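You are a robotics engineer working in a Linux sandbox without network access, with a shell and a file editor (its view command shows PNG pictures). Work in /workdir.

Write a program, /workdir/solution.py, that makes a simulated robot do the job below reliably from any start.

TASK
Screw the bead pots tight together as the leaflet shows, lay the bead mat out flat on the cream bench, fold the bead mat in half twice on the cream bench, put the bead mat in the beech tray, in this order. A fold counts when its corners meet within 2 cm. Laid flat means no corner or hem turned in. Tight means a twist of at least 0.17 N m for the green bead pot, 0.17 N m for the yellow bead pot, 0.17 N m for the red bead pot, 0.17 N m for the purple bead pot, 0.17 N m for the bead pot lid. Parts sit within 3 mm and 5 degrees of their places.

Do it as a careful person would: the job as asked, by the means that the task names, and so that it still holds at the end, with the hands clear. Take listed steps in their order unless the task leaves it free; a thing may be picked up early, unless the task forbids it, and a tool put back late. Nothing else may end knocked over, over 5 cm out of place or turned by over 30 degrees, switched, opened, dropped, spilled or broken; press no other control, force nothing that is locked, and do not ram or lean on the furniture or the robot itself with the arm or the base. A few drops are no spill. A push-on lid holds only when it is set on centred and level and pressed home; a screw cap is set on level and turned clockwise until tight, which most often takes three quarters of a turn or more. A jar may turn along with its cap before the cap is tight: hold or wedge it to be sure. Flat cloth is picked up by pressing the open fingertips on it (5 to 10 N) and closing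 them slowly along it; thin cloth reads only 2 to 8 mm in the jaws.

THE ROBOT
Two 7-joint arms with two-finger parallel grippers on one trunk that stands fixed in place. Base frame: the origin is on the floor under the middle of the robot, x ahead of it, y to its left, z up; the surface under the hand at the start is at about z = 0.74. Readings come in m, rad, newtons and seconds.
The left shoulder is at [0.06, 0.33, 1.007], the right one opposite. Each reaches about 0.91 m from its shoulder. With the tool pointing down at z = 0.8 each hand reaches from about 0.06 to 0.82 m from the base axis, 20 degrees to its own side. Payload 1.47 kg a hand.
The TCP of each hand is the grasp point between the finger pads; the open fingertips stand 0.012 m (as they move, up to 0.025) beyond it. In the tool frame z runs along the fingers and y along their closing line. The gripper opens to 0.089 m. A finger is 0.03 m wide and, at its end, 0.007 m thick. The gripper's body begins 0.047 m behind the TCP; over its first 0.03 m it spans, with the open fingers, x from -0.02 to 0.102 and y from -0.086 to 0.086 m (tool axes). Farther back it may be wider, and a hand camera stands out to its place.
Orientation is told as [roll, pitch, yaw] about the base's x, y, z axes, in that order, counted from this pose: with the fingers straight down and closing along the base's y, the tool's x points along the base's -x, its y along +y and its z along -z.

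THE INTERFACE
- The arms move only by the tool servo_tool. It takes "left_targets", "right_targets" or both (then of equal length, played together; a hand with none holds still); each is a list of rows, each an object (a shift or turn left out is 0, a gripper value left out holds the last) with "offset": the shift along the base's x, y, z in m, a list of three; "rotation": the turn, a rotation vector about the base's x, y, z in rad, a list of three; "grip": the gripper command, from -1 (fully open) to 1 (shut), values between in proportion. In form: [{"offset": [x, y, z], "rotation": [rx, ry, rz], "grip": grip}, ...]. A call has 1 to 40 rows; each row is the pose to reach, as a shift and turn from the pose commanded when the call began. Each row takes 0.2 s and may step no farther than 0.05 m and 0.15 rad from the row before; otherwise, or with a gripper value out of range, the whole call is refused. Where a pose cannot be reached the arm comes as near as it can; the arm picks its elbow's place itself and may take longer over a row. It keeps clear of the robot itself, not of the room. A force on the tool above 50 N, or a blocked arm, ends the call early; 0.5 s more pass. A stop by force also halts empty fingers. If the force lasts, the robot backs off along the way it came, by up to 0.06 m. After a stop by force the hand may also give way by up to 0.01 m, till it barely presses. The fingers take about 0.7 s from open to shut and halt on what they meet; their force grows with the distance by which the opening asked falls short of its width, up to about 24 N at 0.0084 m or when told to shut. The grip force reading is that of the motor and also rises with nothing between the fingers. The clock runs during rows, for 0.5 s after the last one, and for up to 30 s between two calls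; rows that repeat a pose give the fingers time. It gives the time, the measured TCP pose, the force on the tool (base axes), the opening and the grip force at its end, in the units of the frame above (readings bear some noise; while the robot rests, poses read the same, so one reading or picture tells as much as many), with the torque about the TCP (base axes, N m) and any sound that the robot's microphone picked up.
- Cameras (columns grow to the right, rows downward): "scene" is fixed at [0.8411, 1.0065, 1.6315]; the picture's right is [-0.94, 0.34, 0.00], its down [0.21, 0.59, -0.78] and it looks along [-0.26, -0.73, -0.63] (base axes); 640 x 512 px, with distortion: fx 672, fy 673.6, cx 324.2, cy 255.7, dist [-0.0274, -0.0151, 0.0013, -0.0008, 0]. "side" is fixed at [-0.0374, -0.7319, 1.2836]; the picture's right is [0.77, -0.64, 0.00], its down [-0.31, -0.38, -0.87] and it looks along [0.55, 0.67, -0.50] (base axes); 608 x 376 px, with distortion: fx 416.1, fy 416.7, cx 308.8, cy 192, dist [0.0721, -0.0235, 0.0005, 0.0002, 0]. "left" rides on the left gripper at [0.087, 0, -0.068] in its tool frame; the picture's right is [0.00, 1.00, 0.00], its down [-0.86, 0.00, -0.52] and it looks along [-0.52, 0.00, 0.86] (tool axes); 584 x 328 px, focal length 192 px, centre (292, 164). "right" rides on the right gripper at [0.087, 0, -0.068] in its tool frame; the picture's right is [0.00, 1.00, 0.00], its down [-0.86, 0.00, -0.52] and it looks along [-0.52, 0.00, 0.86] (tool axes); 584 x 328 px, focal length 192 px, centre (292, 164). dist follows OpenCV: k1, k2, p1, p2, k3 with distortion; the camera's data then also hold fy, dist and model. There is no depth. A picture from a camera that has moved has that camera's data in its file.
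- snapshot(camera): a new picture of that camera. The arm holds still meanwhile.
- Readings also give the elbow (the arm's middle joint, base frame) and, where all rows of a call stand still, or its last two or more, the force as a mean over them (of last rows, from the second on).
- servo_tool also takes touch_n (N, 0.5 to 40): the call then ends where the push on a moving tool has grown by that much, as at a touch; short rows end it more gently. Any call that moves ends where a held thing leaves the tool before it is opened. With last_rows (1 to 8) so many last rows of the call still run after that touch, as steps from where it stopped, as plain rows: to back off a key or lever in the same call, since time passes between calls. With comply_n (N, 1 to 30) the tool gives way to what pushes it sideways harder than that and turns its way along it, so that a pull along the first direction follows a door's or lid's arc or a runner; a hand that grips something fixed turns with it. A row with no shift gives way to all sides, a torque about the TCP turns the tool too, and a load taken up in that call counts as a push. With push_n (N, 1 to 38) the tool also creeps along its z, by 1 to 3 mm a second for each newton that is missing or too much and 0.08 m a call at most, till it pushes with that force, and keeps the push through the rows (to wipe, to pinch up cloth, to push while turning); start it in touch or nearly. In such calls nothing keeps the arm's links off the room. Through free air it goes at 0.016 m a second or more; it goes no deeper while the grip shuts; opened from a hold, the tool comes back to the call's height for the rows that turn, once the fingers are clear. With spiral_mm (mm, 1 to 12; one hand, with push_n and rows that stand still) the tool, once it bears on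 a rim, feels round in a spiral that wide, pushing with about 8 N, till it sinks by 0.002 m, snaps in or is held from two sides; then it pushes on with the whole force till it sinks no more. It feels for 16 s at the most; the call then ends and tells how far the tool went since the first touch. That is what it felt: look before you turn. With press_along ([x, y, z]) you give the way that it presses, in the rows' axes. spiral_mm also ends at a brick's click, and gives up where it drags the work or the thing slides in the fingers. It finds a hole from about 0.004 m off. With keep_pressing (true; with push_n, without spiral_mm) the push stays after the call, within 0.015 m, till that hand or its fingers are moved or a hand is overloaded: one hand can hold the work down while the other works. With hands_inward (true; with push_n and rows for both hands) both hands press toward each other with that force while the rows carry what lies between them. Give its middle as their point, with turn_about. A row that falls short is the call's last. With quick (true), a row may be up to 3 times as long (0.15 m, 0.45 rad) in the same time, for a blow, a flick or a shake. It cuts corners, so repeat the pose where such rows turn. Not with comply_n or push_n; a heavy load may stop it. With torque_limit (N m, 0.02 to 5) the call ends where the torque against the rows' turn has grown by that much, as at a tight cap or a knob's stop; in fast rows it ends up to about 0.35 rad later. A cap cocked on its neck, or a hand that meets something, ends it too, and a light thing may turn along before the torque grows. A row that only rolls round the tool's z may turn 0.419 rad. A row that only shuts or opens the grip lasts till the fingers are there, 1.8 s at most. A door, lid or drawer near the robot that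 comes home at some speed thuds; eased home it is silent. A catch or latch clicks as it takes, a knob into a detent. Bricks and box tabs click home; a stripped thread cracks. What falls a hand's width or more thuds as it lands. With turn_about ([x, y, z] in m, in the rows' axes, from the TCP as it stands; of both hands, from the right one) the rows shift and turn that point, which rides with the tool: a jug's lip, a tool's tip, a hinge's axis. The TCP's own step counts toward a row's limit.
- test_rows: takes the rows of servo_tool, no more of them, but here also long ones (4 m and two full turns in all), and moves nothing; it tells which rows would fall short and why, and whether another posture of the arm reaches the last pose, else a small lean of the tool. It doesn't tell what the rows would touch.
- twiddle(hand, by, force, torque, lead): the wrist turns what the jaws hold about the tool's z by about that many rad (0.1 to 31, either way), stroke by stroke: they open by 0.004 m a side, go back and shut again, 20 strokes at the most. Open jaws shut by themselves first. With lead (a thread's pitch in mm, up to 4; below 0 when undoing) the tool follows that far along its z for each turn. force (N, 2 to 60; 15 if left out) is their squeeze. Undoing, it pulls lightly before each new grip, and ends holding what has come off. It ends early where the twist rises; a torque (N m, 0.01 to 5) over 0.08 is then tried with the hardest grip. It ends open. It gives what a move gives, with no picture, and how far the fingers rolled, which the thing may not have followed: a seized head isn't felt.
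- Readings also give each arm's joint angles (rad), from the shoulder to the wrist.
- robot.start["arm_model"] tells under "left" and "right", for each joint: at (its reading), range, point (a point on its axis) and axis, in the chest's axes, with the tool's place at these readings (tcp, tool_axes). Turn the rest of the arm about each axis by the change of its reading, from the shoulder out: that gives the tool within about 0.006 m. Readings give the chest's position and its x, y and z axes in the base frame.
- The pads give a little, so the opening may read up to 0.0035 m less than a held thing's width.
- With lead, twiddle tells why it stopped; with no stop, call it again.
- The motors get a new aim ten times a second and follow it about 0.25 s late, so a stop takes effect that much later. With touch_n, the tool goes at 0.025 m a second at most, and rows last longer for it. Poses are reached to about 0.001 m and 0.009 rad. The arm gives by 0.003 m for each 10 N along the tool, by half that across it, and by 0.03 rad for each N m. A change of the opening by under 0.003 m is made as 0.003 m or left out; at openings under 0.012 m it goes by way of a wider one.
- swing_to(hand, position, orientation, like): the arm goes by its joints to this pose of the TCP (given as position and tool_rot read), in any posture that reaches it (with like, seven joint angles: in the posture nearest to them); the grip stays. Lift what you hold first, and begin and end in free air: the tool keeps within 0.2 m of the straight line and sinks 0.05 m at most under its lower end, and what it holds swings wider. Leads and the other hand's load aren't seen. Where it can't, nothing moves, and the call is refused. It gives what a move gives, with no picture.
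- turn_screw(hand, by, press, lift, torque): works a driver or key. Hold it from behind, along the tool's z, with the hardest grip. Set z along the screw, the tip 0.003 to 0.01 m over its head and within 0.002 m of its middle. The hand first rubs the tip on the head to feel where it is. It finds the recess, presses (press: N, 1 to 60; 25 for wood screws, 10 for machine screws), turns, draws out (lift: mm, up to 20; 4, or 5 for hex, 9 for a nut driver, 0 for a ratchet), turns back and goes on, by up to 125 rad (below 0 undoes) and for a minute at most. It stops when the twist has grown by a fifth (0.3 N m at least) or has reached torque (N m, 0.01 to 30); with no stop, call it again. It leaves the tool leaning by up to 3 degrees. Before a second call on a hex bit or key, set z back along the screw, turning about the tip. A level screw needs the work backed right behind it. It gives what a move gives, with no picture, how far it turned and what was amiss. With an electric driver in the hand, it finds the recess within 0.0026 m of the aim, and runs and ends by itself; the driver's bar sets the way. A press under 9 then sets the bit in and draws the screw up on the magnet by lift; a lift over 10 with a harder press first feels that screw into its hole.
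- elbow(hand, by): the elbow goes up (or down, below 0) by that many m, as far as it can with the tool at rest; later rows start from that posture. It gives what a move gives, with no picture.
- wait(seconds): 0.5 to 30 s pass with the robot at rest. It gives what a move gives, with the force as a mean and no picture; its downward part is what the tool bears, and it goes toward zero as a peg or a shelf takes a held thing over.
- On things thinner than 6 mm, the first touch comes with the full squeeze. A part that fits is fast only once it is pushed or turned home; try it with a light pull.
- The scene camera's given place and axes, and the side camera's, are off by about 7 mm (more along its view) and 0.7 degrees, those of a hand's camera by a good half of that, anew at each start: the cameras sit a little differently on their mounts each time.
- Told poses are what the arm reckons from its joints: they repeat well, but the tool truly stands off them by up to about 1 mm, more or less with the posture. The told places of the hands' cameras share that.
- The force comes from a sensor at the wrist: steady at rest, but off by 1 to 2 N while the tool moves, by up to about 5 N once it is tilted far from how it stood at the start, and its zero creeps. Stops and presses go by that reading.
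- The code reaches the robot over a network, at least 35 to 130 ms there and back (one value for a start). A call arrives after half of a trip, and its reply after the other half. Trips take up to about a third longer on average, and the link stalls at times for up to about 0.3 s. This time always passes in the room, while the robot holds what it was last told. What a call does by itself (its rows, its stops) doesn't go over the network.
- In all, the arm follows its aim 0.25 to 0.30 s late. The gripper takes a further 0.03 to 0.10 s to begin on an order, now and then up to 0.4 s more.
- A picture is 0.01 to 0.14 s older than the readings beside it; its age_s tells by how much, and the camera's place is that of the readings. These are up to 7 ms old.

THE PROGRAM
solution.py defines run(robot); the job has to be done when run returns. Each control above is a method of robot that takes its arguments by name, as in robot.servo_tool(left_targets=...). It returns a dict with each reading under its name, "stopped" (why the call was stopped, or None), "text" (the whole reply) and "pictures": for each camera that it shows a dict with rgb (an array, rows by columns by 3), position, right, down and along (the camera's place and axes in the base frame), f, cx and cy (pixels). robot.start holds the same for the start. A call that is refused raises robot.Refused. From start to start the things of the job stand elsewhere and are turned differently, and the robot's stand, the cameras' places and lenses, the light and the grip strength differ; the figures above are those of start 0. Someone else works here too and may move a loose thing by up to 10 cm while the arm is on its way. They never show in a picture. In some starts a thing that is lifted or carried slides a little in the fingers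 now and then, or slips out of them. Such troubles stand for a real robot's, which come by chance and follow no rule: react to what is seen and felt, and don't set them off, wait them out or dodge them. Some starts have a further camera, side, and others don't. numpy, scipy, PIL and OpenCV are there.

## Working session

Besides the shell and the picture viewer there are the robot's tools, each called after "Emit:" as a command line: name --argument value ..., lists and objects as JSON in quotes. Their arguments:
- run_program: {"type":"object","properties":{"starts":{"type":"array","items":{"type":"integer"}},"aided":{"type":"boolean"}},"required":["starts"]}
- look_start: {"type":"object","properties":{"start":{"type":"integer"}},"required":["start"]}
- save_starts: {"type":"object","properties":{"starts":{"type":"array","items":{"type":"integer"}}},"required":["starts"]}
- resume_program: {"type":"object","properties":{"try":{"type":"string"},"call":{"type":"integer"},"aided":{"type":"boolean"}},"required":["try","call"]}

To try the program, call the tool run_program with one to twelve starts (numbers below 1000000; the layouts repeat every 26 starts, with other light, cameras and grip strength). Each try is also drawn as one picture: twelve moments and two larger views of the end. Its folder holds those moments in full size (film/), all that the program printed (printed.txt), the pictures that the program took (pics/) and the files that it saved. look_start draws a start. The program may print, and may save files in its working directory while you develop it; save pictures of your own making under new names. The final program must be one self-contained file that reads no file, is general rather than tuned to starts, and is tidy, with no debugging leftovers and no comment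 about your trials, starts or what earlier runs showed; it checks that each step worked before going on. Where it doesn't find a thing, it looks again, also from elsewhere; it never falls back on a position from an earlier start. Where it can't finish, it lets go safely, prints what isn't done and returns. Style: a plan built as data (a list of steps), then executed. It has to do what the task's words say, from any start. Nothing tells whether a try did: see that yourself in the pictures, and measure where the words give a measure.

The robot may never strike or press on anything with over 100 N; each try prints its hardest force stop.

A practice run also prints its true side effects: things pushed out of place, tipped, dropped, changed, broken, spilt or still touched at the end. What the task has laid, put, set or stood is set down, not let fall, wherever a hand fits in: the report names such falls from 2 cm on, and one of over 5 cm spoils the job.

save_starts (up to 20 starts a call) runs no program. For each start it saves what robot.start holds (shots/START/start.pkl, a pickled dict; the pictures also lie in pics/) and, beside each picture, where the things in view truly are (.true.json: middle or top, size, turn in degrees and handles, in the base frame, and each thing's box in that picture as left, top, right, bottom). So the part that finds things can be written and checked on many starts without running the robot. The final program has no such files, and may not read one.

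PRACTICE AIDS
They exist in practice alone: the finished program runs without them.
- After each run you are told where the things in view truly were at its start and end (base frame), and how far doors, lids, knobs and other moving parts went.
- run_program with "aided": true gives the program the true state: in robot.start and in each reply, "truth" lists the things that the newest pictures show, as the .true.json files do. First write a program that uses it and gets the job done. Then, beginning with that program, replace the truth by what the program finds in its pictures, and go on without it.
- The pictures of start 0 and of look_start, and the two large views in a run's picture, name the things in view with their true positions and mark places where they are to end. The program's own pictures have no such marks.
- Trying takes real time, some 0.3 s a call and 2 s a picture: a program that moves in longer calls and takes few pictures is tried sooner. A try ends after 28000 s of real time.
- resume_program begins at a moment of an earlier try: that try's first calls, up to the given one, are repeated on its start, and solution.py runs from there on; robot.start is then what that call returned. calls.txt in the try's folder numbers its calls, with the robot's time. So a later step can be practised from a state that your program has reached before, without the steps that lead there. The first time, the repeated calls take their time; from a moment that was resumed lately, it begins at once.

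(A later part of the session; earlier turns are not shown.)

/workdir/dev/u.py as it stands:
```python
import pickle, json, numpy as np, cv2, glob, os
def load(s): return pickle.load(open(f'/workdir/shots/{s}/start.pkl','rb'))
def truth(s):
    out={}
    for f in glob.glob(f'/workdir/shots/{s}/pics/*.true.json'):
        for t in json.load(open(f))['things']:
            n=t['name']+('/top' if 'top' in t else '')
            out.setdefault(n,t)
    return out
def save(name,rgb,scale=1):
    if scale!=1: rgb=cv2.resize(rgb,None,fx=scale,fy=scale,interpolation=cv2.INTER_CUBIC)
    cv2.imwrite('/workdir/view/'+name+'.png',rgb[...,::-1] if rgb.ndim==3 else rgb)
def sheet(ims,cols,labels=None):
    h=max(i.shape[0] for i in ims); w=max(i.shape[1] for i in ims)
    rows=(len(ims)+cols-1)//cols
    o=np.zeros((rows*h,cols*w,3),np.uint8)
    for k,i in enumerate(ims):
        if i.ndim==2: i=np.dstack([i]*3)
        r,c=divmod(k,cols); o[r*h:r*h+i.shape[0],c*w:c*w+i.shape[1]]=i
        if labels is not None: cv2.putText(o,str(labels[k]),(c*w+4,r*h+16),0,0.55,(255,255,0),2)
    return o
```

```bash
cd /workdir/dev; cat > a.py <<'E'
from u import *
col={'blue':(40,80,255),'green':(0,200,0),'yellow':(255,220,0),'red':(255,0,0),'purple':(180,0,220)}
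ims=[]
for s in range(40):
    t=truth(s); S=load(s)
    im=np.full((230,400,3),255,np.uint8)
    def P(x,y): return (int(200-y*200),int(220-x*200))
    def rect(c,sz,yaw,color):
        a=np.radians(yaw); R=np.array([[np.cos(a),-np.sin(a)],[np.sin(a),np.cos(a)]])
        pts=[P(*(np.array(c[:2])+R@np.array([i*sz[0]/2,j*sz[1]/2]))) for i,j in((1,1),(1,-1),(-1,-1),(-1,1))]
        cv2.polylines(im,[np.array(pts)],True,color,1)
    for n,v in t.items():
        if n=='cream bench/top': rect(v['top'],v['size'],v['yaw'],(0,0,0))
        elif n=='beech tray/top': rect(v['top'],v['size'],v['yaw'],(160,90,0))
        elif n=='bead pot leaflet': rect(v['centre'],v['size'],v['yaw'],(100,100,100))
        elif n.endswith('bead pot'): cv2.circle(im,P(*v['centre'][:2]),5,col[n.split()[0]],-1)
        elif n=='bead pot lid': cv2.circle(im,P(*v['centre'][:2]),5,(0,0,0),1)
        elif n=='bead mat': cv2.polylines(im,[np.array([P(*c[:2]) for c in v['corners']])],True,(0,0,255),1)
        elif n!='beech tray': print(s,n,v)
    for y in(.33,-.33): cv2.circle(im,P(.06,y),4,(0,0,0),-1)
    c=S['pictures']['scene']['position']; cv2.drawMarker(im,P(c[0],c[1]),(255,0,0))
    if 'side' in S['pictures']:
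        c=S['pictures']['side']['position']; cv2.drawMarker(im,P(c[0],c[1]),(0,150,0))
    cv2.putText(im,str(s),(4,16),0,.6,(0,0,0),2)
    ims.append(im)
    print(s,list(S['pictures']),t['cream bench/top'],[ (c,p['rgb'].shape,p['f']) for c,p in S['pictures'].items()][:1], S['chest position'])
save('maps',sheet(ims[:20],4)); save('maps2',sheet(ims[20:],4))
E
python3 a.py
```

```text
0 ['scene', 'right', 'left', 'side'] {'name': 'cream bench', 'top': [0.637, -0.04, 0.74], 'size': [1.22, 0.6], 'yaw': -90.0} [('scene', (512, 640, 3), 672.0)] [0.0001, 0.0003, 1.0072]
1 ['scene', 'right', 'left', 'side'] {'name': 'cream bench', 'top': [0.687, -0.14, 0.74], 'size': [1.22, 0.6], 'yaw': -90.0} [('scene', (512, 640, 3), 474.6)] [-0.0001, -0.0001, 1.007]
2 ['scene', 'right', 'left', 'side'] {'name': 'cream bench', 'top': [0.687, -0.09, 0.74], 'size': [1.22, 0.6], 'yaw': -90.0} [('scene', (512, 640, 3), 525.0)] [0.0, 0.0, 1.0071]
3 ['scene', 'right', 'left', 'side'] {'name': 'cream bench', 'top': [0.687, -0.19, 0.74], 'size': [1.22, 0.6], 'yaw': -90.0} [('scene', (512, 640, 3), 494.8)] [0.0001, 0.0, 1.007]
4 ['scene', 'right', 'left', 'side'] {'name': 'cream bench', 'top': [0.687, -0.04, 0.74], 'size': [1.22, 0.6], 'yaw': -90.0} [('scene', (512, 640, 3), 612.8)] [-0.0001, 0.0001, 1.0071]
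5 ['scene', 'right', 'left', 'side'] {'name': 'cream bench', 'top': [0.687, -0.04, 0.74], 'size': [1.22, 0.6], 'yaw': -90.0} [('scene', (512, 640, 3), 496.4)] [0.0, 0.0, 1.0069]
6 ['scene', 'right', 'left', 'side'] {'name': 'cream bench', 'top': [0.587, -0.04, 0.74], 'size': [1.22, 0.6], 'yaw': -90.0} [('scene', (512, 640, 3), 517.9)] [-0.0, -0.0002, 1.0069]
7 ['scene', 'right', 'left', 'side'] {'name': 'cream bench', 'top': [0.537, -0.19, 0.74], 'size': [1.22, 0.6], 'yaw': -90.0} [('scene', (512, 640, 3), 490.4)] [0.0, -0.0, 1.0071]
8 ['scene', 'right', 'left', 'side'] {'name': 'cream bench', 'top': [0.587, -0.04, 0.74], 'size': [1.22, 0.6], 'yaw': -90.0} [('scene', (512, 640, 3), 492.5)] [-0.0001, 0.0, 1.007]
9 ['scene', 'right', 'left', 'side'] {'name': 'cream bench', 'top': [0.537, -0.19, 0.74], 'size': [1.22, 0.6], 'yaw': -90.0} [('scene', (512, 640, 3), 482.3)] [0.0, -0.0001, 1.007]
10 ['scene', 'right', 'left', 'side'] {'name': 'cream bench', 'top': [0.637, -0.09, 0.74], 'size': [1.22, 0.6], 'yaw': -90.0} [('scene', (512, 640, 3), 453.3)] [0.0, -0.0001, 1.007]
11 ['scene', 'right', 'left', 'side'] {'name': 'cream bench', 'top': [0.587, -0.04, 0.74], 'size': [1.22, 0.6], 'yaw': -90.0} [('scene', (512, 640, 3), 494.7)] [-0.0001, 0.0001, 1.0072]
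12 ['scene', 'right', 'left', 'side'] {'name': 'cream bench', 'top': [0.687, -0.04, 0.74], 'size': [1.22, 0.6], 'yaw': -90.0} [('scene', (512, 640, 3), 494.1)] [0.0001, 0.0002, 1.0071]
13 ['scene', 'right', 'left', 'side'] {'name': 'cream bench', 'top': [0.687, -0.14, 0.74], 'size': [1.22, 0.6], 'yaw': -90.0} [('scene', (512, 640, 3), 496.8)] [-0.0, -0.0, 1.0071]
14 ['scene', 'right', 'left', 'side'] {'name': 'cream bench', 'top': [0.587, -0.04, 0.74], 'size': [1.22, 0.6], 'yaw': -90.0} [('scene', (512, 640, 3), 566.5)] [-0.0001, -0.0002, 1.0069]
15 ['scene', 'right', 'left', 'side'] {'name': 'cream bench', 'top': [0.637, -0.19, 0.74], 'size': [1.22, 0.6], 'yaw': -90.0} [('scene', (512, 640, 3), 516.9)] [0.0, 0.0001, 1.007]
16 ['scene', 'right', 'left', 'side'] {'name': 'cream bench', 'top': [0.637, -0.09, 0.74], 'size': [1.22, 0.6], 'yaw': -90.0} [('scene', (512, 640, 3), 551.9)] [-0.0, 0.0, 1.0069]
17 ['scene', 'right', 'left', 'side'] {'name': 'cream bench', 'top': [0.587, -0.14, 0.74], 'size': [1.22, 0.6], 'yaw': -90.0} [('scene', (512, 640, 3), 488.9)] [0.0001, 0.0, 1.0069]
18 ['scene', 'right', 'left', 'side'] {'name': 'cream bench', 'top': [0.537, 0.41, 0.74], 'size': [1.22, 0.6], 'yaw': -90.0} [('scene', (512, 640, 3), 504.3)] [-0.0, -0.0, 1.0069]
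19 ['scene', 'right', 'left', 'side'] {'name': 'cream bench', 'top': [0.587, -0.04, 0.74], 'size': [1.22, 0.6], 'yaw': -90.0} [('scene', (512, 640, 3), 472.5)] [0.0, 0.0001, 1.0069]
20 ['scene', 'right', 'left', 'side'] {'name': 'cream bench', 'top': [0.587, -0.14, 0.74], 'size': [1.22, 0.6], 'yaw': -90.0} [('scene', (512, 640, 3), 493.8)] [0.0001, -0.0, 1.007]
21 ['scene', 'right', 'left', 'side'] {'name': 'cream bench', 'top': [0.537, -0.19, 0.74], 'size': [1.22, 0.6], 'yaw': -90.0} [('scene', (512, 640, 3), 672.0)] [0.0, -0.0001, 1.0069]
22 ['scene', 'right', 'left', 'side'] {'name': 'cream bench', 'top': [0.537, -0.09, 0.74], 'size': [1.22, 0.6], 'yaw': -90.0} [('scene', (512, 640, 3), 519.9)] [0.0002, 0.0, 1.0069]
23 ['scene', 'right', 'left', 'side'] {'name': 'cream bench', 'top': [0.687, -0.04, 0.74], 'size': [1.22, 0.6], 'yaw': -90.0} [('scene', (512, 640, 3), 466.4)] [-0.0, 0.0, 1.0069]
24 ['scene', 'right', 'left', 'side'] {'name': 'cream bench', 'top': [0.587, -0.04, 0.74], 'size': [1.22, 0.6], 'yaw': -90.0} [('scene', (512, 640, 3), 490.9)] [-0.0001, 0.0001, 1.0069]
25 ['scene', 'right', 'left', 'side'] {'name': 'cream bench', 'top': [0.587, -0.09, 0.74], 'size': [1.22, 0.6], 'yaw': -90.0} [('scene', (512, 640, 3), 489.9)] [-0.0001, 0.0002, 1.0067]
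26 ['scene', 'right', 'left', 'side'] {'name': 'cream bench', 'top': [0.637, -0.04, 0.74], 'size': [1.22, 0.6], 'yaw': -90.0} [('scene', (512, 640, 3), 620.7)] [-0.0, 0.0, 1.0071]
27 ['scene', 'right', 'left', 'side'] {'name': 'cream bench', 'top': [0.687, -0.14, 0.74], 'size': [1.22, 0.6], 'yaw': -90.0} [('scene', (512, 640, 3), 604.5)] [-0.0001, -0.0, 1.0071]
28 ['scene', 'right', 'left', 'side'] {'name': 'cream bench', 'top': [0.687, -0.09, 0.74], 'size': [1.22, 0.6], 'yaw': -90.0} [('scene', (512, 640, 3), 530.2)] [-0.0, -0.0001, 1.007]
29 ['scene', 'right', 'left', 'side'] {'name': 'cream bench', 'top': [0.687, -0.19, 0.74], 'size': [1.22, 0.6], 'yaw': -90.0} [('scene', (512, 640, 3), 468.3)] [-0.0002, -0.0002, 1.007]
30 ['scene', 'right', 'left', 'side'] {'name': 'cream bench', 'top': [0.687, -0.04, 0.74], 'size': [1.22, 0.6], 'yaw': -90.0} [('scene', (512, 640, 3), 472.0)] [0.0, 0.0001, 1.0071]
31 ['scene', 'right', 'left', 'side'] {'name': 'cream bench', 'top': [0.687, -0.04, 0.74], 'size': [1.22, 0.6], 'yaw': -90.0} [('scene', (512, 640, 3), 491.6)] [0.0, 0.0, 1.0069]
32 ['scene', 'right', 'left', 'side'] {'name': 'cream bench', 'top': [0.587, -0.04, 0.74], 'size': [1.22, 0.6], 'yaw': -90.0} [('scene', (512, 640, 3), 513.6)] [0.0001, 0.0001, 1.0071]
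33 ['scene', 'right', 'left', 'side'] {'name': 'cream bench', 'top': [0.537, -0.19, 0.74], 'size': [1.22, 0.6], 'yaw': -90.0} [('scene', (512, 640, 3), 489.9)] [0.0001, 0.0001, 1.0069]
34 ['scene', 'right', 'left', 'side'] {'name': 'cream bench', 'top': [0.587, -0.04, 0.74], 'size': [1.22, 0.6], 'yaw': -90.0} [('scene', (512, 640, 3), 466.5)] [0.0, 0.0001, 1.0068]
35 ['scene', 'right', 'left', 'side'] {'name': 'cream bench', 'top': [0.537, -0.19, 0.74], 'size': [1.22, 0.6], 'yaw': -90.0} [('scene', (512, 640, 3), 464.5)] [-0.0001, 0.0001, 1.007]
36 ['scene', 'right', 'left', 'side'] {'name': 'cream bench', 'top': [0.637, -0.09, 0.74], 'size': [1.22, 0.6], 'yaw': -90.0} [('scene', (512, 640, 3), 672.0)] [0.0, 0.0002, 1.0071]
37 ['scene', 'right', 'left', 'side'] {'name': 'cream bench', 'top': [0.587, -0.04, 0.74], 'size': [1.22, 0.6], 'yaw': -90.0} [('scene', (512, 640, 3), 496.3)] [0.0003, 0.0001, 1.007]
38 ['scene', 'right', 'left', 'side'] {'name': 'cream bench', 'top': [0.687, -0.04, 0.74], 'size': [1.22, 0.6], 'yaw': -90.0} [('scene', (512, 640, 3), 498.7)] [-0.0001, 0.0, 1.0071]
39 ['scene', 'right', 'left', 'side'] {'name': 'cream bench', 'top': [0.687, -0.14, 0.74], 'size': [1.22, 0.6], 'yaw': -90.0} [('scene', (512, 640, 3), 480.5)] [-0.0, 0.0001, 1.0071]
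```

View /workdir/view/maps.png

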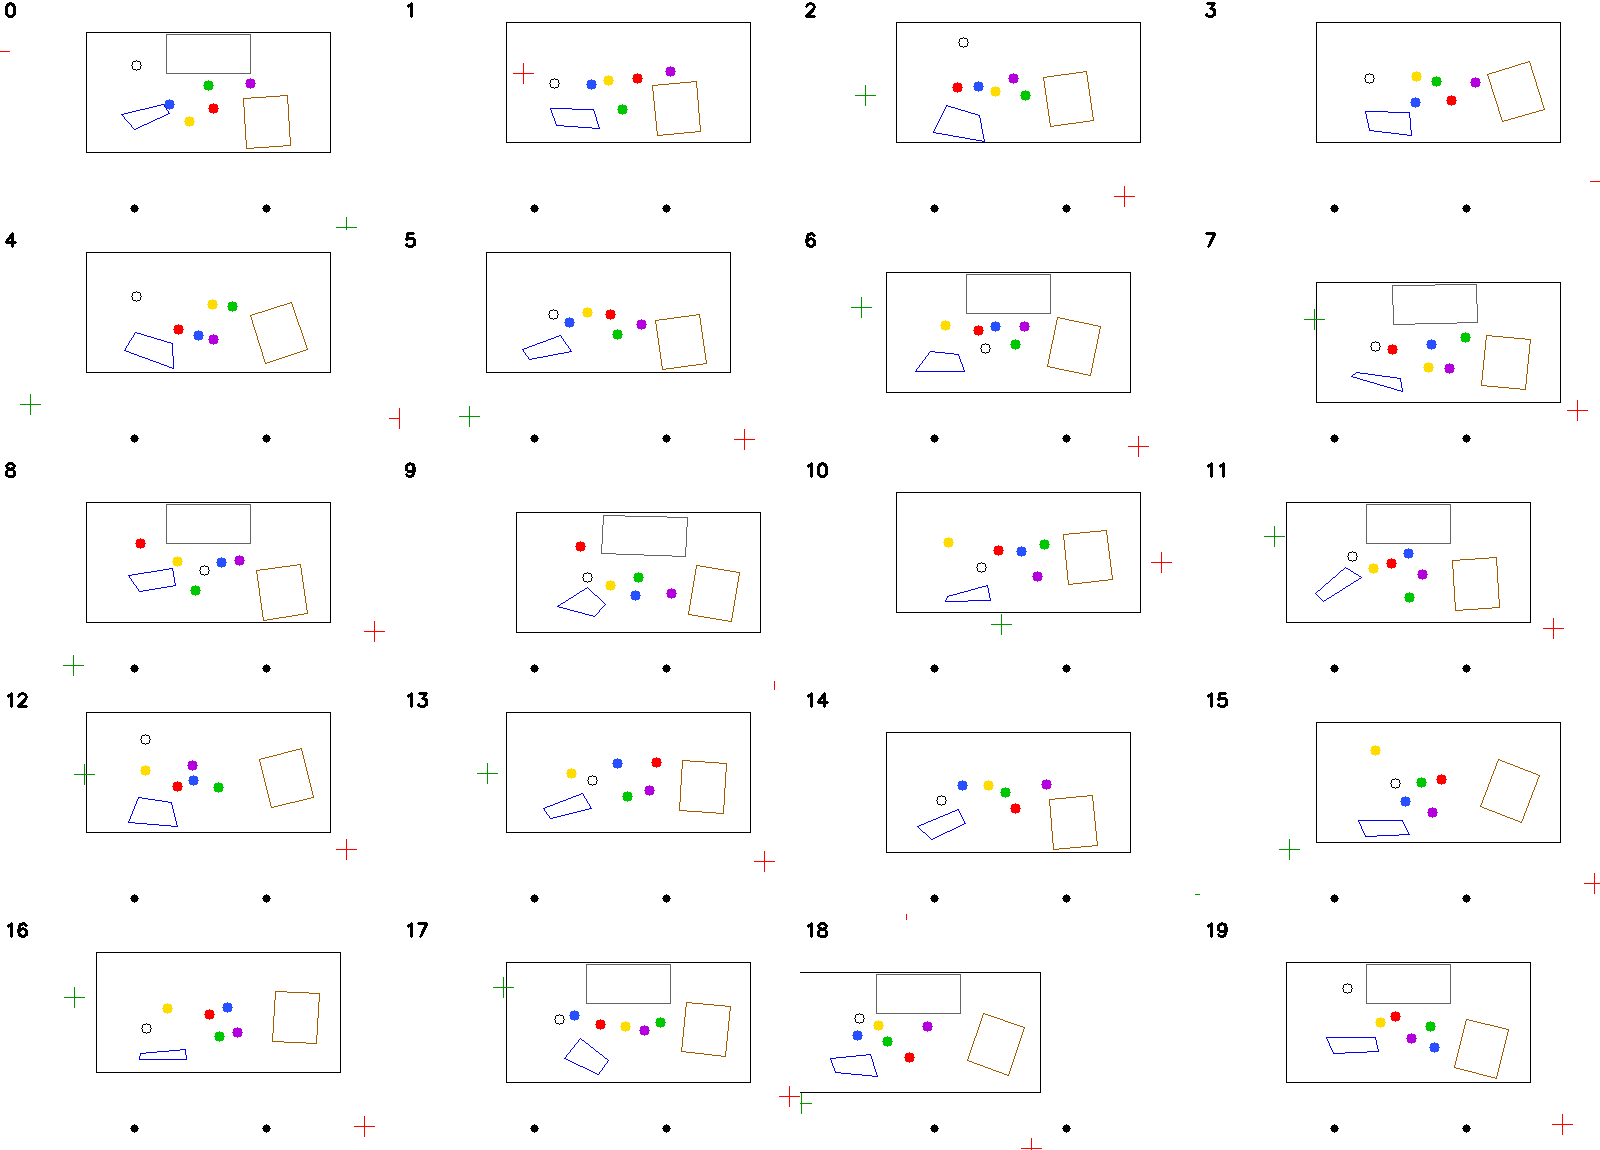

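View /workdir/view/maps2.png

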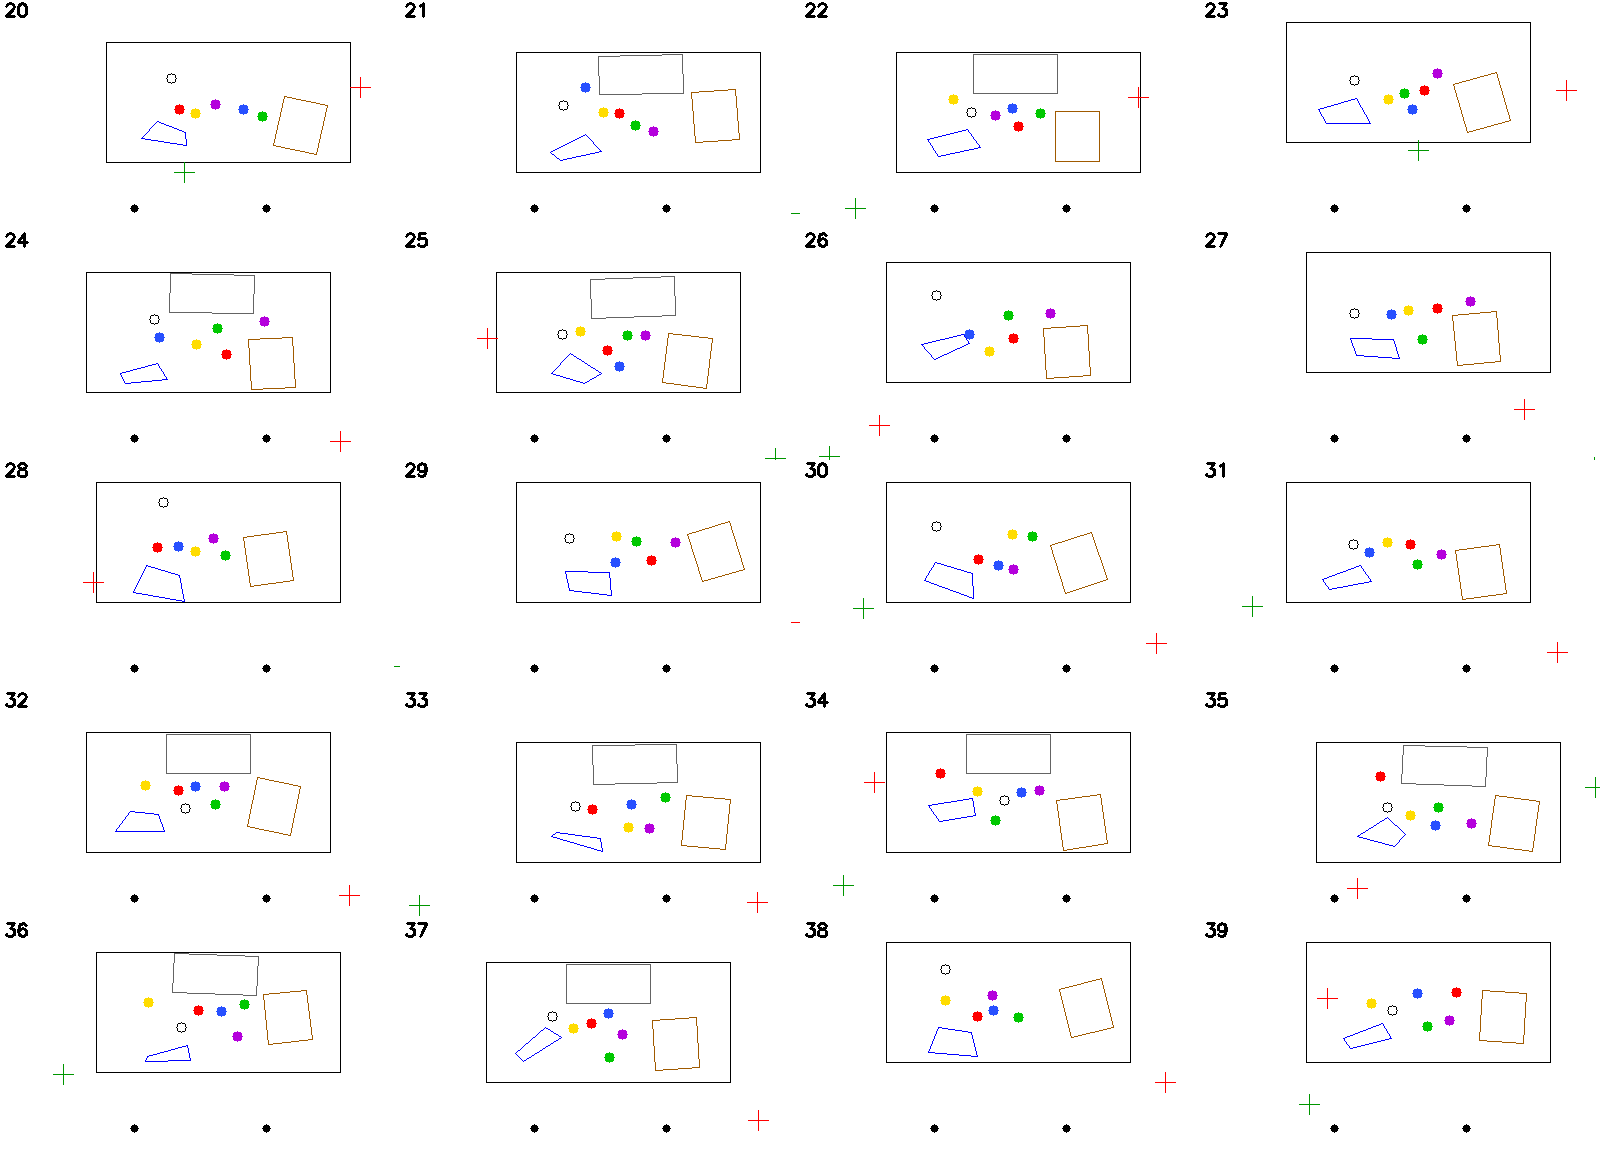

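```bash
cd /workdir/dev; cat > a.py <<'E'
from u import *
S=[load(s) for s in range(1,13)]
save('a',sheet([cv2.resize(s['pictures']['scene']['rgb'],None,fx=.8,fy=.8,interpolation=cv2.INTER_AREA) for s in S],4,list(range(1,13))))
save('b',sheet([s['pictures']['left']['rgb'] for s in S],3,list(range(1,13))))
S0=load(0)
save('c',S0['pictures']['side']['rgb'][30:260,180:520],4)
E
python3 a.py
```

```text
(no output)
```

View /workdir/view/a.png

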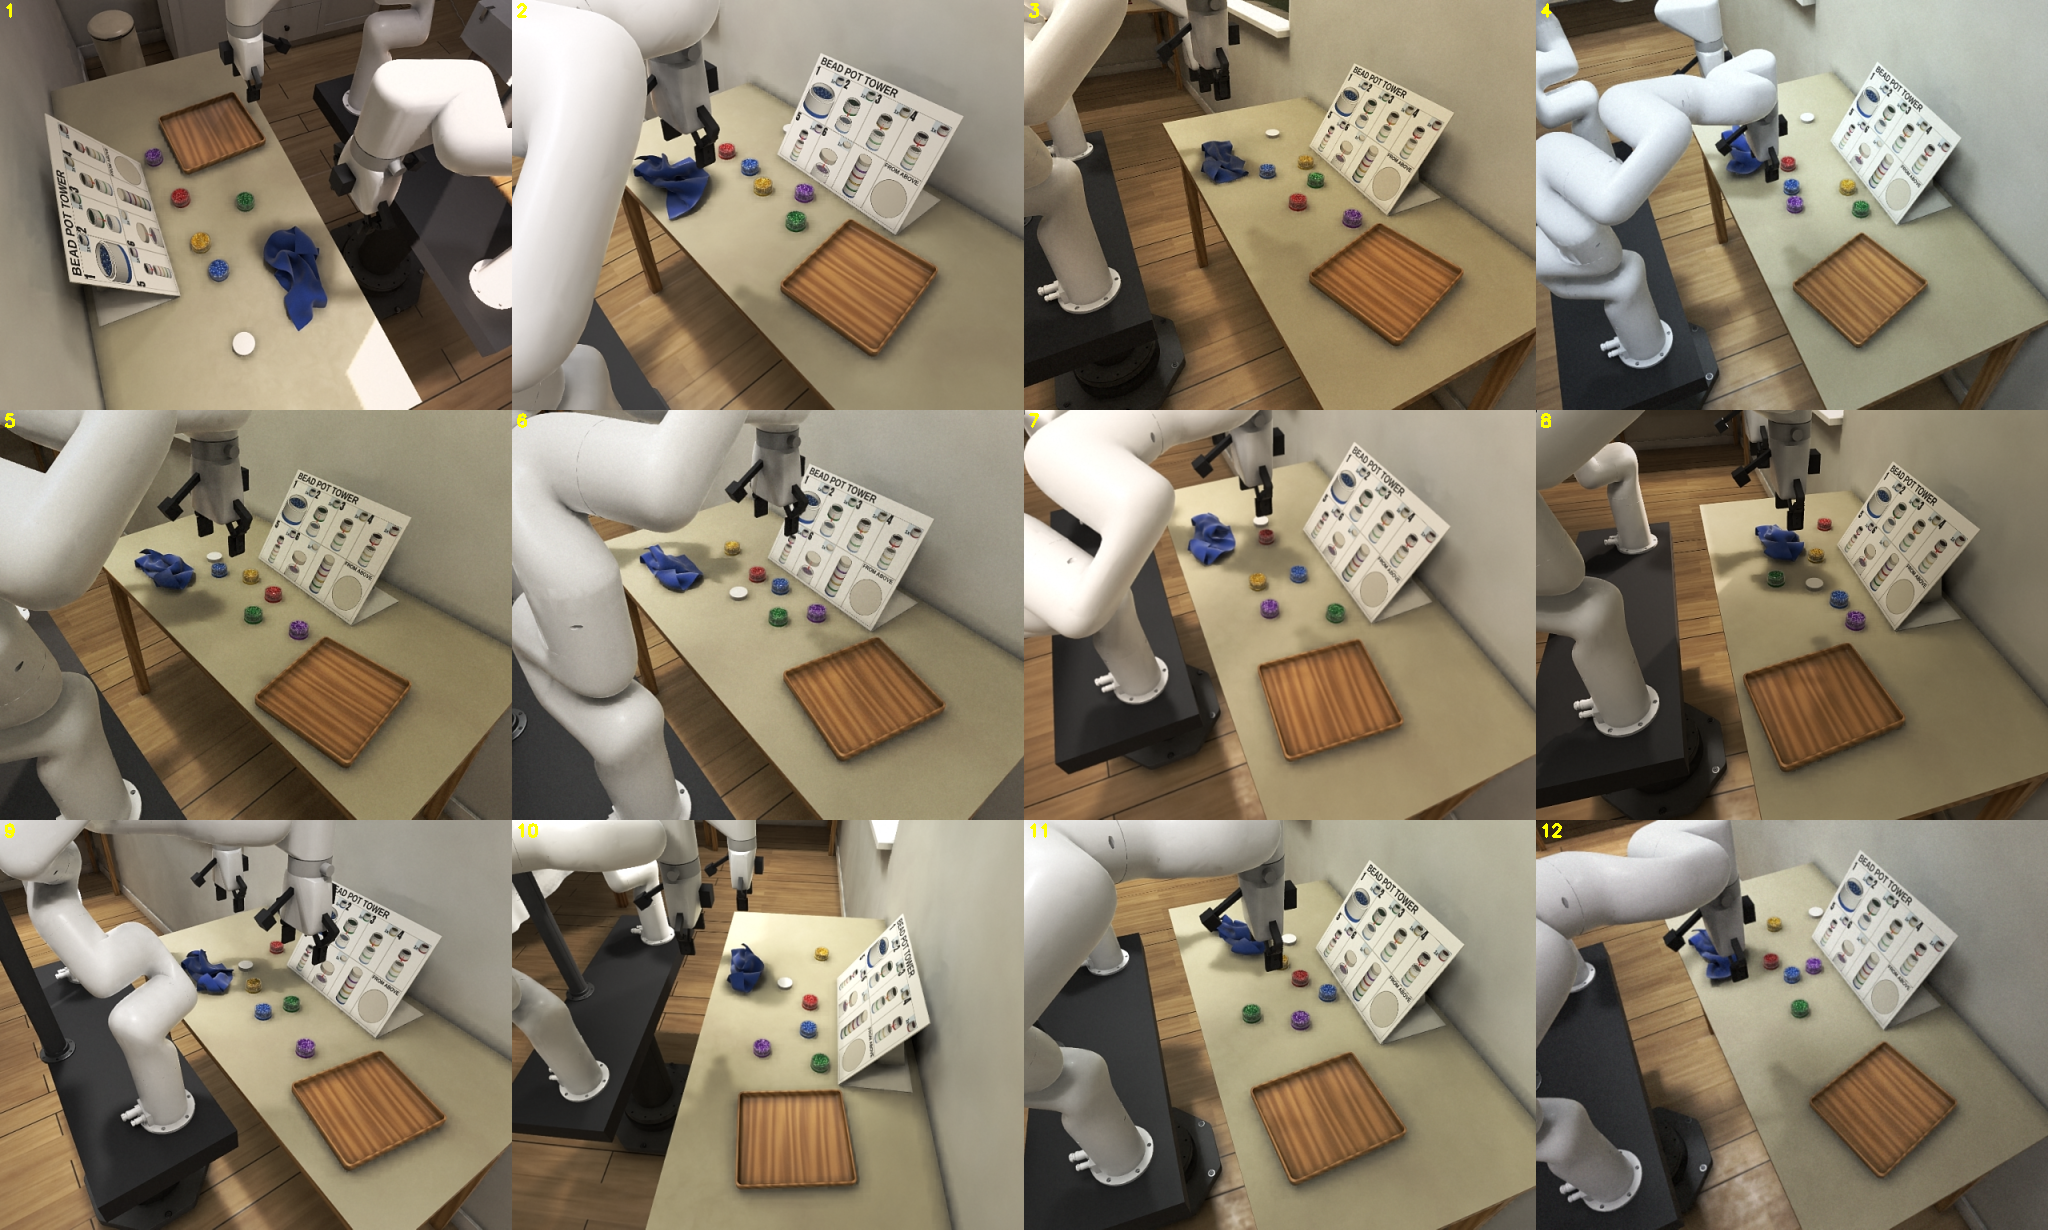

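View /workdir/view/b.png

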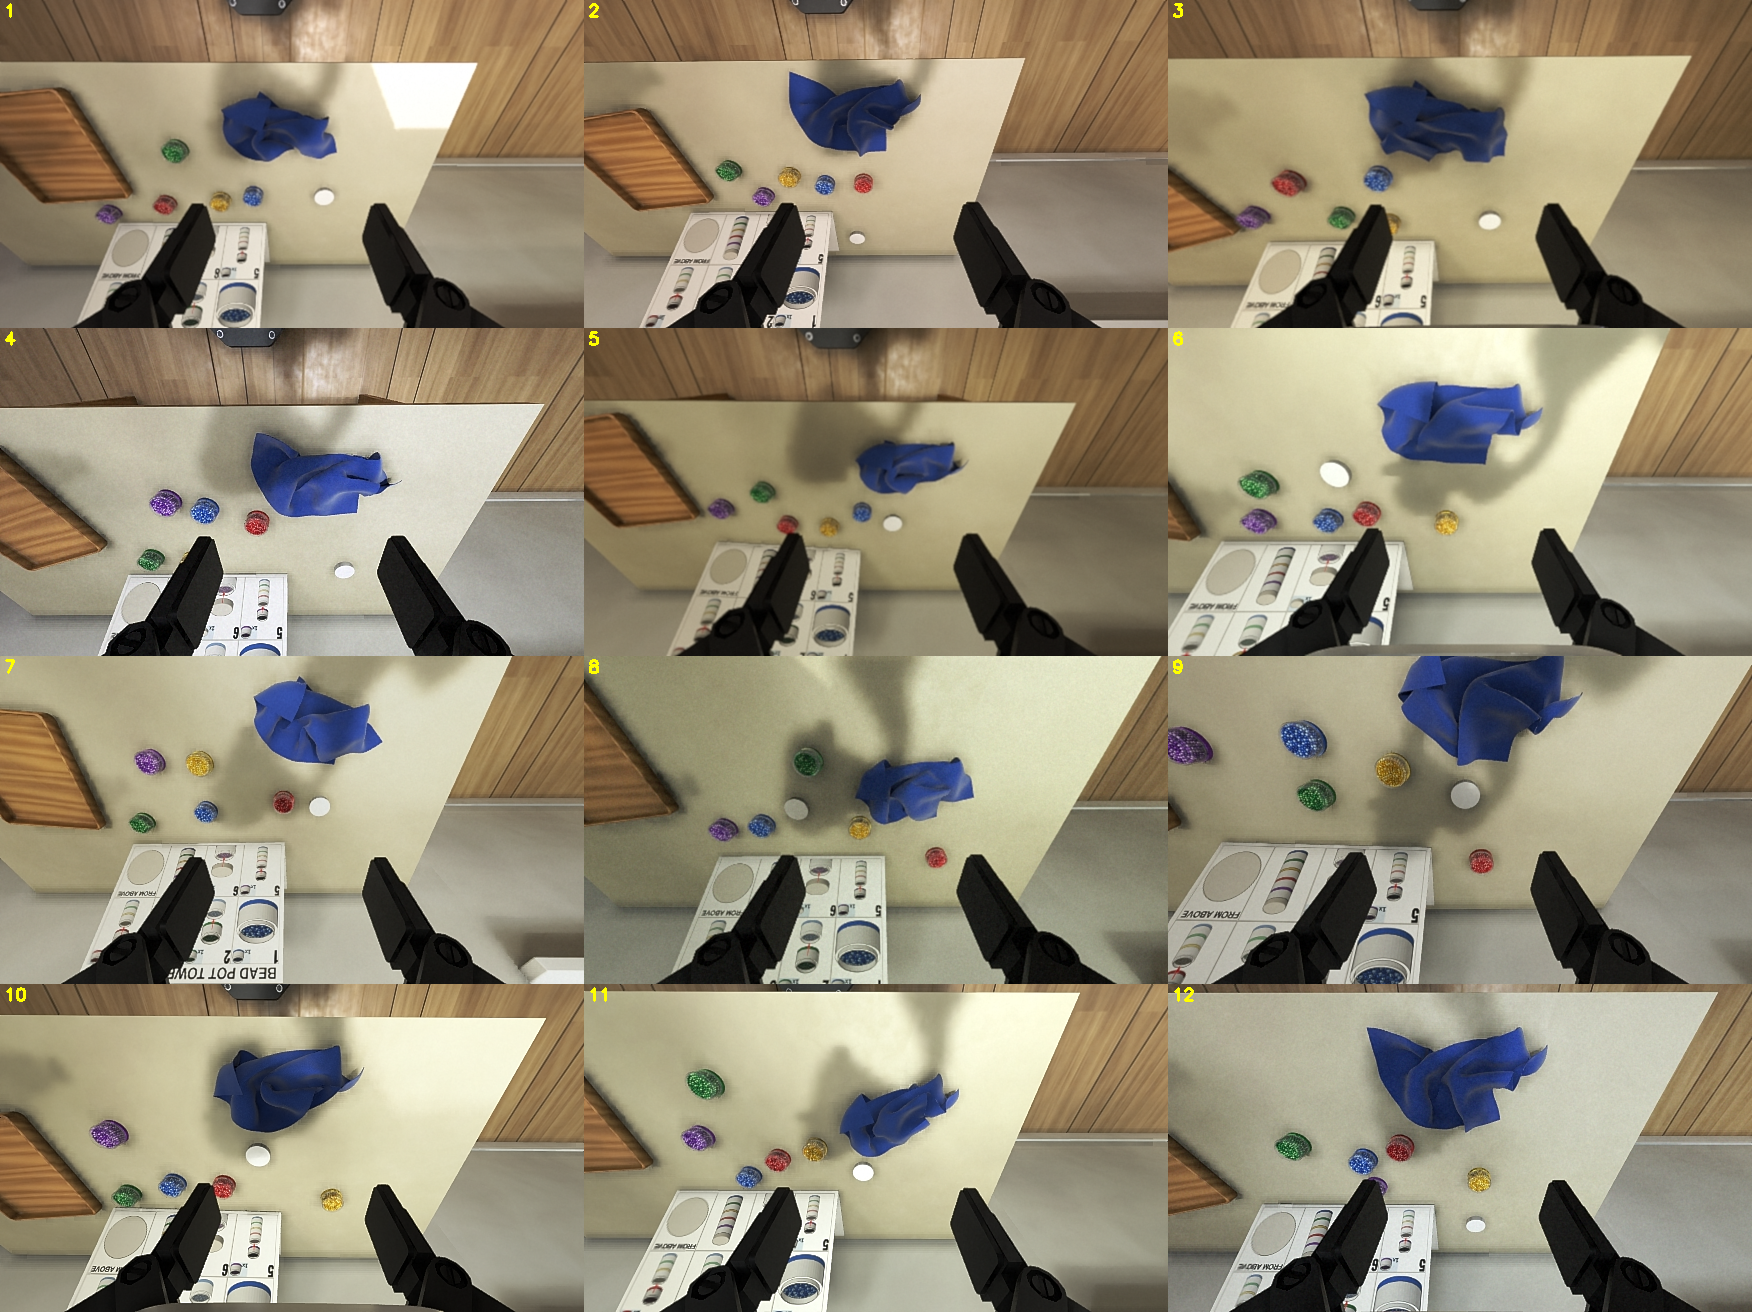

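View /workdir/view/c.png

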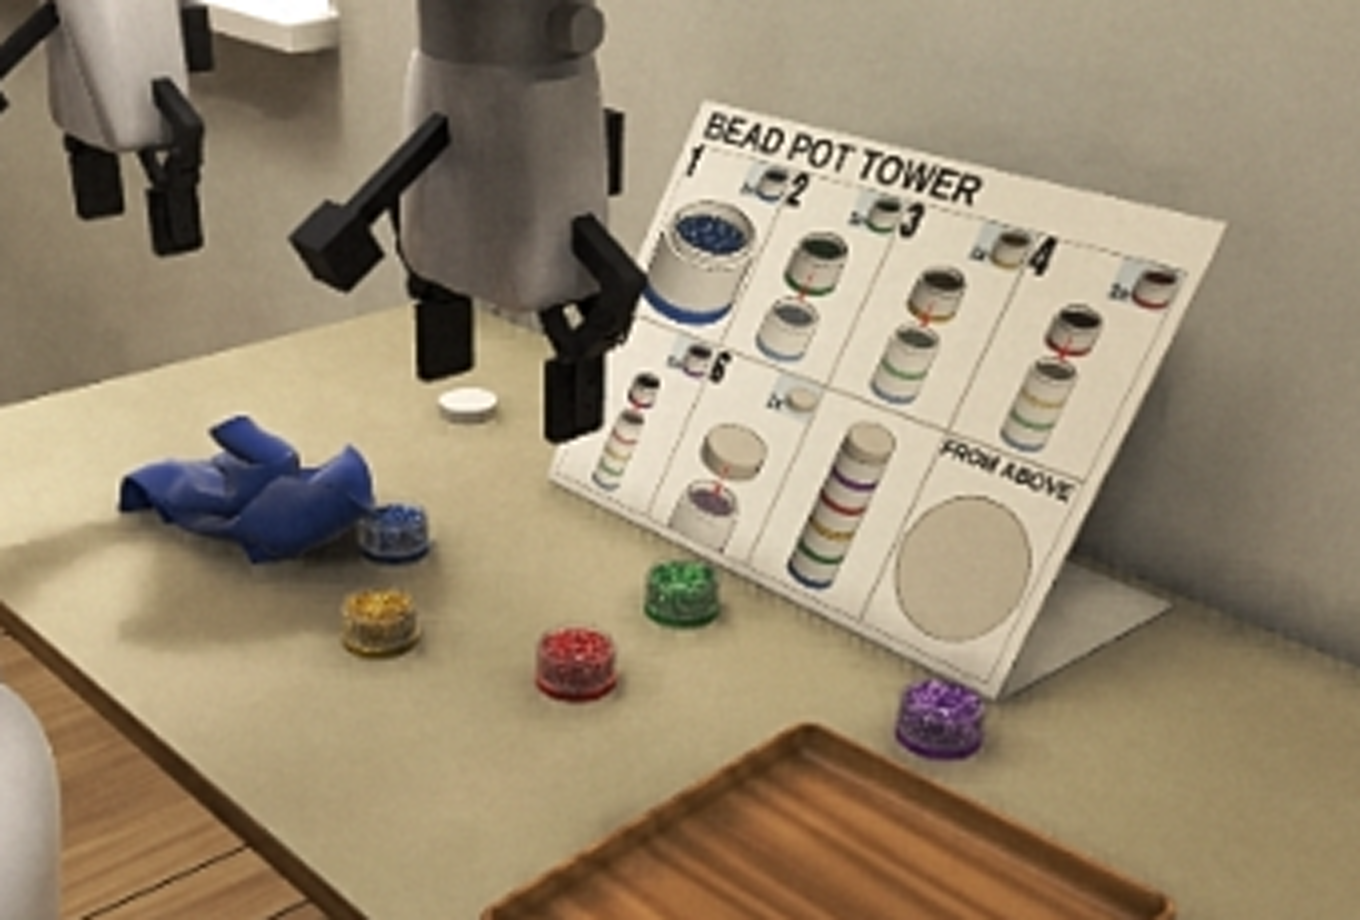

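```bash
cd /workdir; cat > dev/base0.py <<'E'
import time
import numpy as np, cv2
from scipy.spatial.transform import Rotation as Rot
R0=np.diag([-1.,1.,-1.])
def rpy(r,p,y): return Rot.from_euler('xyz',[r,p,y]).as_matrix()@R0
def down(yaw=0.,tilt=0.):
    return Rot.from_euler('z',yaw).as_matrix()@Rot.from_euler('y',-tilt).as_matrix()@R0
def gripfor(w): return float(np.clip(1-2*w/0.089,-1,1))
class B:
    def __init__(s,robot):
        s.r=robot; s.last=robot.start; s.t0=time.time()
    def pos(s,h): return np.array(s.last[h+'_position'])
    def R(s,h): return rpy(*s.last[h+'_tool_rot'])
    def call(s,name,**k):
        t=time.time()
        r=getattr(s.r,name)(**k)
        if 'left_position' in r: s.last=r
        s.dt=time.time()-t
        return r
    def show(s,tag,h):
        r=s.last
        print(f"{tag} t={r['time_s']:.1f} wall={time.time()-s.t0:.0f} {h} p={r[h+'_position']} rot={r[h+'_tool_rot']} F={r[h+'_ft_force']} T={r[h+'_ft_torque']} open={r[h+'_opening']} ff={r[h+'_finger_force']} stopped={r['stopped']} pics={list(r.get('pictures',{}))}")
    def rows(s,h,p,R,grip,n):
        d=np.array(p)-s.pos(h) if p is not None else np.zeros(3)
        rv=Rot.from_matrix(R@s.R(h).T).as_rotvec() if R is not None else np.zeros(3)
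        out=[]
        for i in range(1,n+1):
            row={'offset':(d*i/n).tolist(),'rotation':(rv*i/n).tolist()}
            if grip is not None: row['grip']=grip
            out.append(row)
        return out
    def steps(s,h,p,R,step):
        d=np.linalg.norm(np.array(p)-s.pos(h)) if p is not None else 0
        a=np.linalg.norm(Rot.from_matrix(R@s.R(h).T).as_rotvec()) if R is not None else 0
        return int(max(1,np.ceil(d/step),np.ceil(a/0.14)))
    def move(s,h,p=None,R=None,grip=None,step=0.04,hold=0,**k):
        rows=s.rows(h,p,R,grip,min(40-hold,s.steps(h,p,R,step)))
        rows+=[rows[-1]]*hold
        return s.call('servo_tool',**{h+'_targets':rows},**k)
    def move2(s,pl,Rl,pr,Rr,gl=None,gr=None,step=0.04,hold=0,**k):
        n=min(40-hold,max(s.steps('left',pl,Rl,step),s.steps('right',pr,Rr,step)))
        a=s.rows('left',pl,Rl,gl,n); b=s.rows('right',pr,Rr,gr,n)
        return s.call('servo_tool',left_targets=a+[a[-1]]*hold,right_targets=b+[b[-1]]*hold,**k)
    def grip(s,h,g,n=1): return s.call('servo_tool',**{h+'_targets':[{'grip':g}]*n})
    def snap(s,c): return s.call('snapshot',camera=c)
def thing(r,name):
    for t in r.get('truth',[]) if isinstance(r.get('truth'),list) else r.get('truth',{}).get('things',[]):
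        if t['name']==name and 'centre' in t: return t
E
cat > solution.py <<'E'
import sys, os
exec(open('/workdir/dev/base0.py').read())
def run(robot):
    print(os.getcwd(), type(robot.start.get('truth')))
    b=B(robot)
    G=np.array(thing(robot.start,'green bead pot')['centre']); Bl=np.array(thing(robot.start,'blue bead pot')['centre'])
    h='right'
    b.move2([.35,.35,1.0],None,[G[0],G[1],.87],down(0)); b.show('over',h)
    print(b.last['text']); print(list(b.last))
    r=b.snap('right'); print(r['text'],list(r),b.dt)
    b.move(h,[G[0],G[1],.81],down(0),gripfor(.07)); b.show('low',h); b.snap('right')
    b.move(h,[G[0],G[1],.768],down(0),step=.02); b.show('at',h); b.snap('right')
    b.grip(h,1.0); b.show('shut',h); b.snap('right')
    b.move(h,[G[0],G[1],.82],down(0),step=.02); b.show('up',h); b.snap('right'); b.snap('scene')
    b.move(h,[Bl[0],Bl[1],.82],down(0),step=.03); b.show('over blue',h); b.snap('right')
    b.move(h,[Bl[0],Bl[1],.785],down(0),step=.005,touch_n=4); b.show('touch',h); b.snap('right'); b.snap('scene')
    print(b.last.get('truth'))
    for k in range(8):
        rows=[{'rotation':[0,0,-.15*i]} for i in range(1,5)]
        b.call('servo_tool',right_targets=rows,push_n=15,torque_limit=.3); b.show('turn',h); print(b.last['text'].split('\n')[0:1], b.last['right_joint angles'])
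        r=b.snap('scene'); print([ (t['name'][:3],t['centre'],t['yaw'],t['tilt']) for t in (thing(r,'green bead pot'),thing(r,'blue bead pot')) if t])
    print(b.last['text'])
    b.grip(h,gripfor(.07)); b.move(h,b.pos(h)+[0,0,.06]); b.snap('right')
E
```

```text
(no output)
```

Emit:
run_program --starts '[5]' --aided true

```text
start 5: the program ran to its end; ended at 28 s after 35 calls; force stops 1, the hardest at 50 N; side effects: none; picture: runs/003_start5/film.png
truly, at the start (base frame, m): blue bead pot middle [0.638, 0.153, 0.756], turned -109.0 degrees; green bead pot middle [0.578, -0.086, 0.756], turned -146.0 degrees; yellow bead pot middle [0.689, 0.062, 0.756], turned -84.0 degrees; red bead pot middle [0.68, -0.05, 0.756], turned 56.0 degrees; purple bead pot middle [0.627, -0.207, 0.756], turned 16.0 degrees; bead pot lid middle [0.676, 0.235, 0.747], turned -96.0 degrees; bead mat middle [0.501, 0.263, 0.758], its own corners [[0.486, 0.387, 0.765], [0.543, 0.294, 0.741], [0.506, 0.221, 0.778], [0.516, 0.294, 0.783]], 24% lying open; cream bench top [0.687, -0.04, 0.74], turned -90.0 degrees; beech tray top [0.54, -0.404, 0.745], turned -82.0 degrees; beech tray middle [0.54, -0.404, 0.752], turned -82.0 degrees
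truly, at the end (base frame, m): blue bead pot middle [0.669, 0.163, 0.756], turned -128.0 degrees; green bead pot middle [0.577, -0.104, 0.756], turned -153.0 degrees; yellow bead pot middle [0.689, 0.062, 0.756], turned -84.0 degrees; red bead pot middle [0.68, -0.05, 0.756], turned 56.0 degrees; purple bead pot middle [0.627, -0.207, 0.756], turned 16.0 degrees; bead pot lid middle [0.676, 0.235, 0.747], turned -96.0 degrees; bead mat middle [0.501, 0.263, 0.758], its own corners [[0.486, 0.387, 0.765], [0.543, 0.294, 0.741], [0.506, 0.221, 0.778], [0.516, 0.294, 0.783]], 24% lying open; cream bench top [0.687, -0.04, 0.74], turned -90.0 degrees; beech tray top [0.54, -0.404, 0.745], turned -82.0 degrees; bead pot leaflet middle [0.863, -0.074, 0.873], turned -95.0 degrees
1.04]
[('gre', [0.577, -0.104, 0.756], -153.0, 0), ('blu', [0.658, 0.151, 0.756], -139.0, 0)]
turn t=18.1 wall=19 right p=[0.6299, 0.1157, 0.7644] rot=[0.007, 0.007, -2.136] F=[3.0, -2.2, 14.8] T=[-0.24, 0.05, 0.08] open=0.0 ff=18.0 stopped=None pics=[]
['time_s: 18.1'] [0.794, 1.316, -0.438, 0.579, 0.438, 1.29, -0.456]
[('gre', [0.577, -0.104, 0.756], -153.0, 0), ('blu', [0.658, 0.151, 0.756], -139.0, 0)]
turn t=19.6 wall=20 right p=[0.6319, 0.1126, 0.7646] rot=[0.005, 0.011, -2.733] F=[5.4, -5.8, 15.7] T=[-0.25, 0.12, 0.13] open=0.0 ff=17.0 stopped=None pics=[]
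['time_s: 19.6'] [0.808, 1.314, -0.489, 0.595, 0.485, 1.288, 0.124]
[('gre', [0.577, -0.104, 0.756], -153.0, 0), ('blu', [0.658, 0.151, 0.756], -139.0, 0)]
turn t=21.1 wall=22 right p=[0.6306, 0.1122, 0.7645] rot=[-0.003, 0.005, 2.946] F=[1.8, -8.2, 15.7] T=[-0.14, 0.17, 0.12] open=0.0 ff=18.0 stopped=None pics=[]
['time_s: 21.1'] [0.82, 1.318, -0.532, 0.6, 0.536, 1.297, 0.714]
[('gre', [0.577, -0.104, 0.756], -153.0, 0), ('blu', [0.658, 0.151, 0.756], -139.0, 0)]
turn t=22.6 wall=24 right p=[0.6287, 0.114, 0.7644] rot=[-0.011, 0.005, 2.344] F=[-1.7, -7.1, 15.4] T=[-0.04, 0.26, 0.11] open=0.0 ff=17.6 stopped=None pics=[]
['time_s: 22.6'] [0.848, 1.311, -0.583, 0.634, 0.583, 1.288, 1.302]
[('gre', [0.577, -0.104, 0.756], -153.0, 0), ('blu', [0.658, 0.151, 0.756], -139.0, 0)]
turn t=24.2 wall=26 right p=[0.6279, 0.1163, 0.7644] rot=[-0.014, 0.002, 1.747] F=[-3.9, -5.1, 15.9] T=[0.03, 0.15, 0.1] open=0.0 ff=17.1 stopped=None pics=[]
['time_s: 24.2'] [0.86, 1.325, -0.628, 0.62, 0.625, 1.299, 1.897]
[('gre', [0.577, -0.104, 0.756], -153.0, 0), ('blu', [0.658, 0.151, 0.756], -139.0, 0)]
time_s: 24.2
left_position: [0.3493, 0.3499, 1.0001]
left_tool_rot: [-0.002, 0.0, 0.0]
left_ft_force: [0.5, -0.2, -0.3]
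left_ft_torque: [0.03, 0.07, 0.01]
left_opening: 0.0887
left_finger_force: 0.1
left_joint angles: [0.941, -0.944, -0.723, 2.475, -0.565, 1.484, -2.625]
left_elbow: [-0.0381, 0.524, 1.2112]
right_position: [0.6279, 0.1163, 0.7644]
right_tool_rot: [-0.014, 0.002, 1.747]
right_ft_force: [-3.9, -5.1, 15.9]
right_ft_torque: [0.03, 0.15, 0.1]
right_opening: 0.0
right_finger_force: 17.1
right_joint angles: [0.86, 1.325, -0.628, 0.62, 0.625, 1.299, 1.897]
right_elbow: [0.275, -0.127, 1.0369]
right joints allow a turn about the tool's z of: [1.222, -5.236]
chest position: [-0.0003, -0.0002, 1.0069]
chest axes: [[1.0, 0.0, 0.0004], [0.0, 1.0, 0.0002], [-0.0004, -0.0002, 1.0]]
stops so far: 1, the hardest at 50 N
```

```bash
cd /workdir; ls
```

```text
dev
pics
runs
shots
solution.py
start0
view
```

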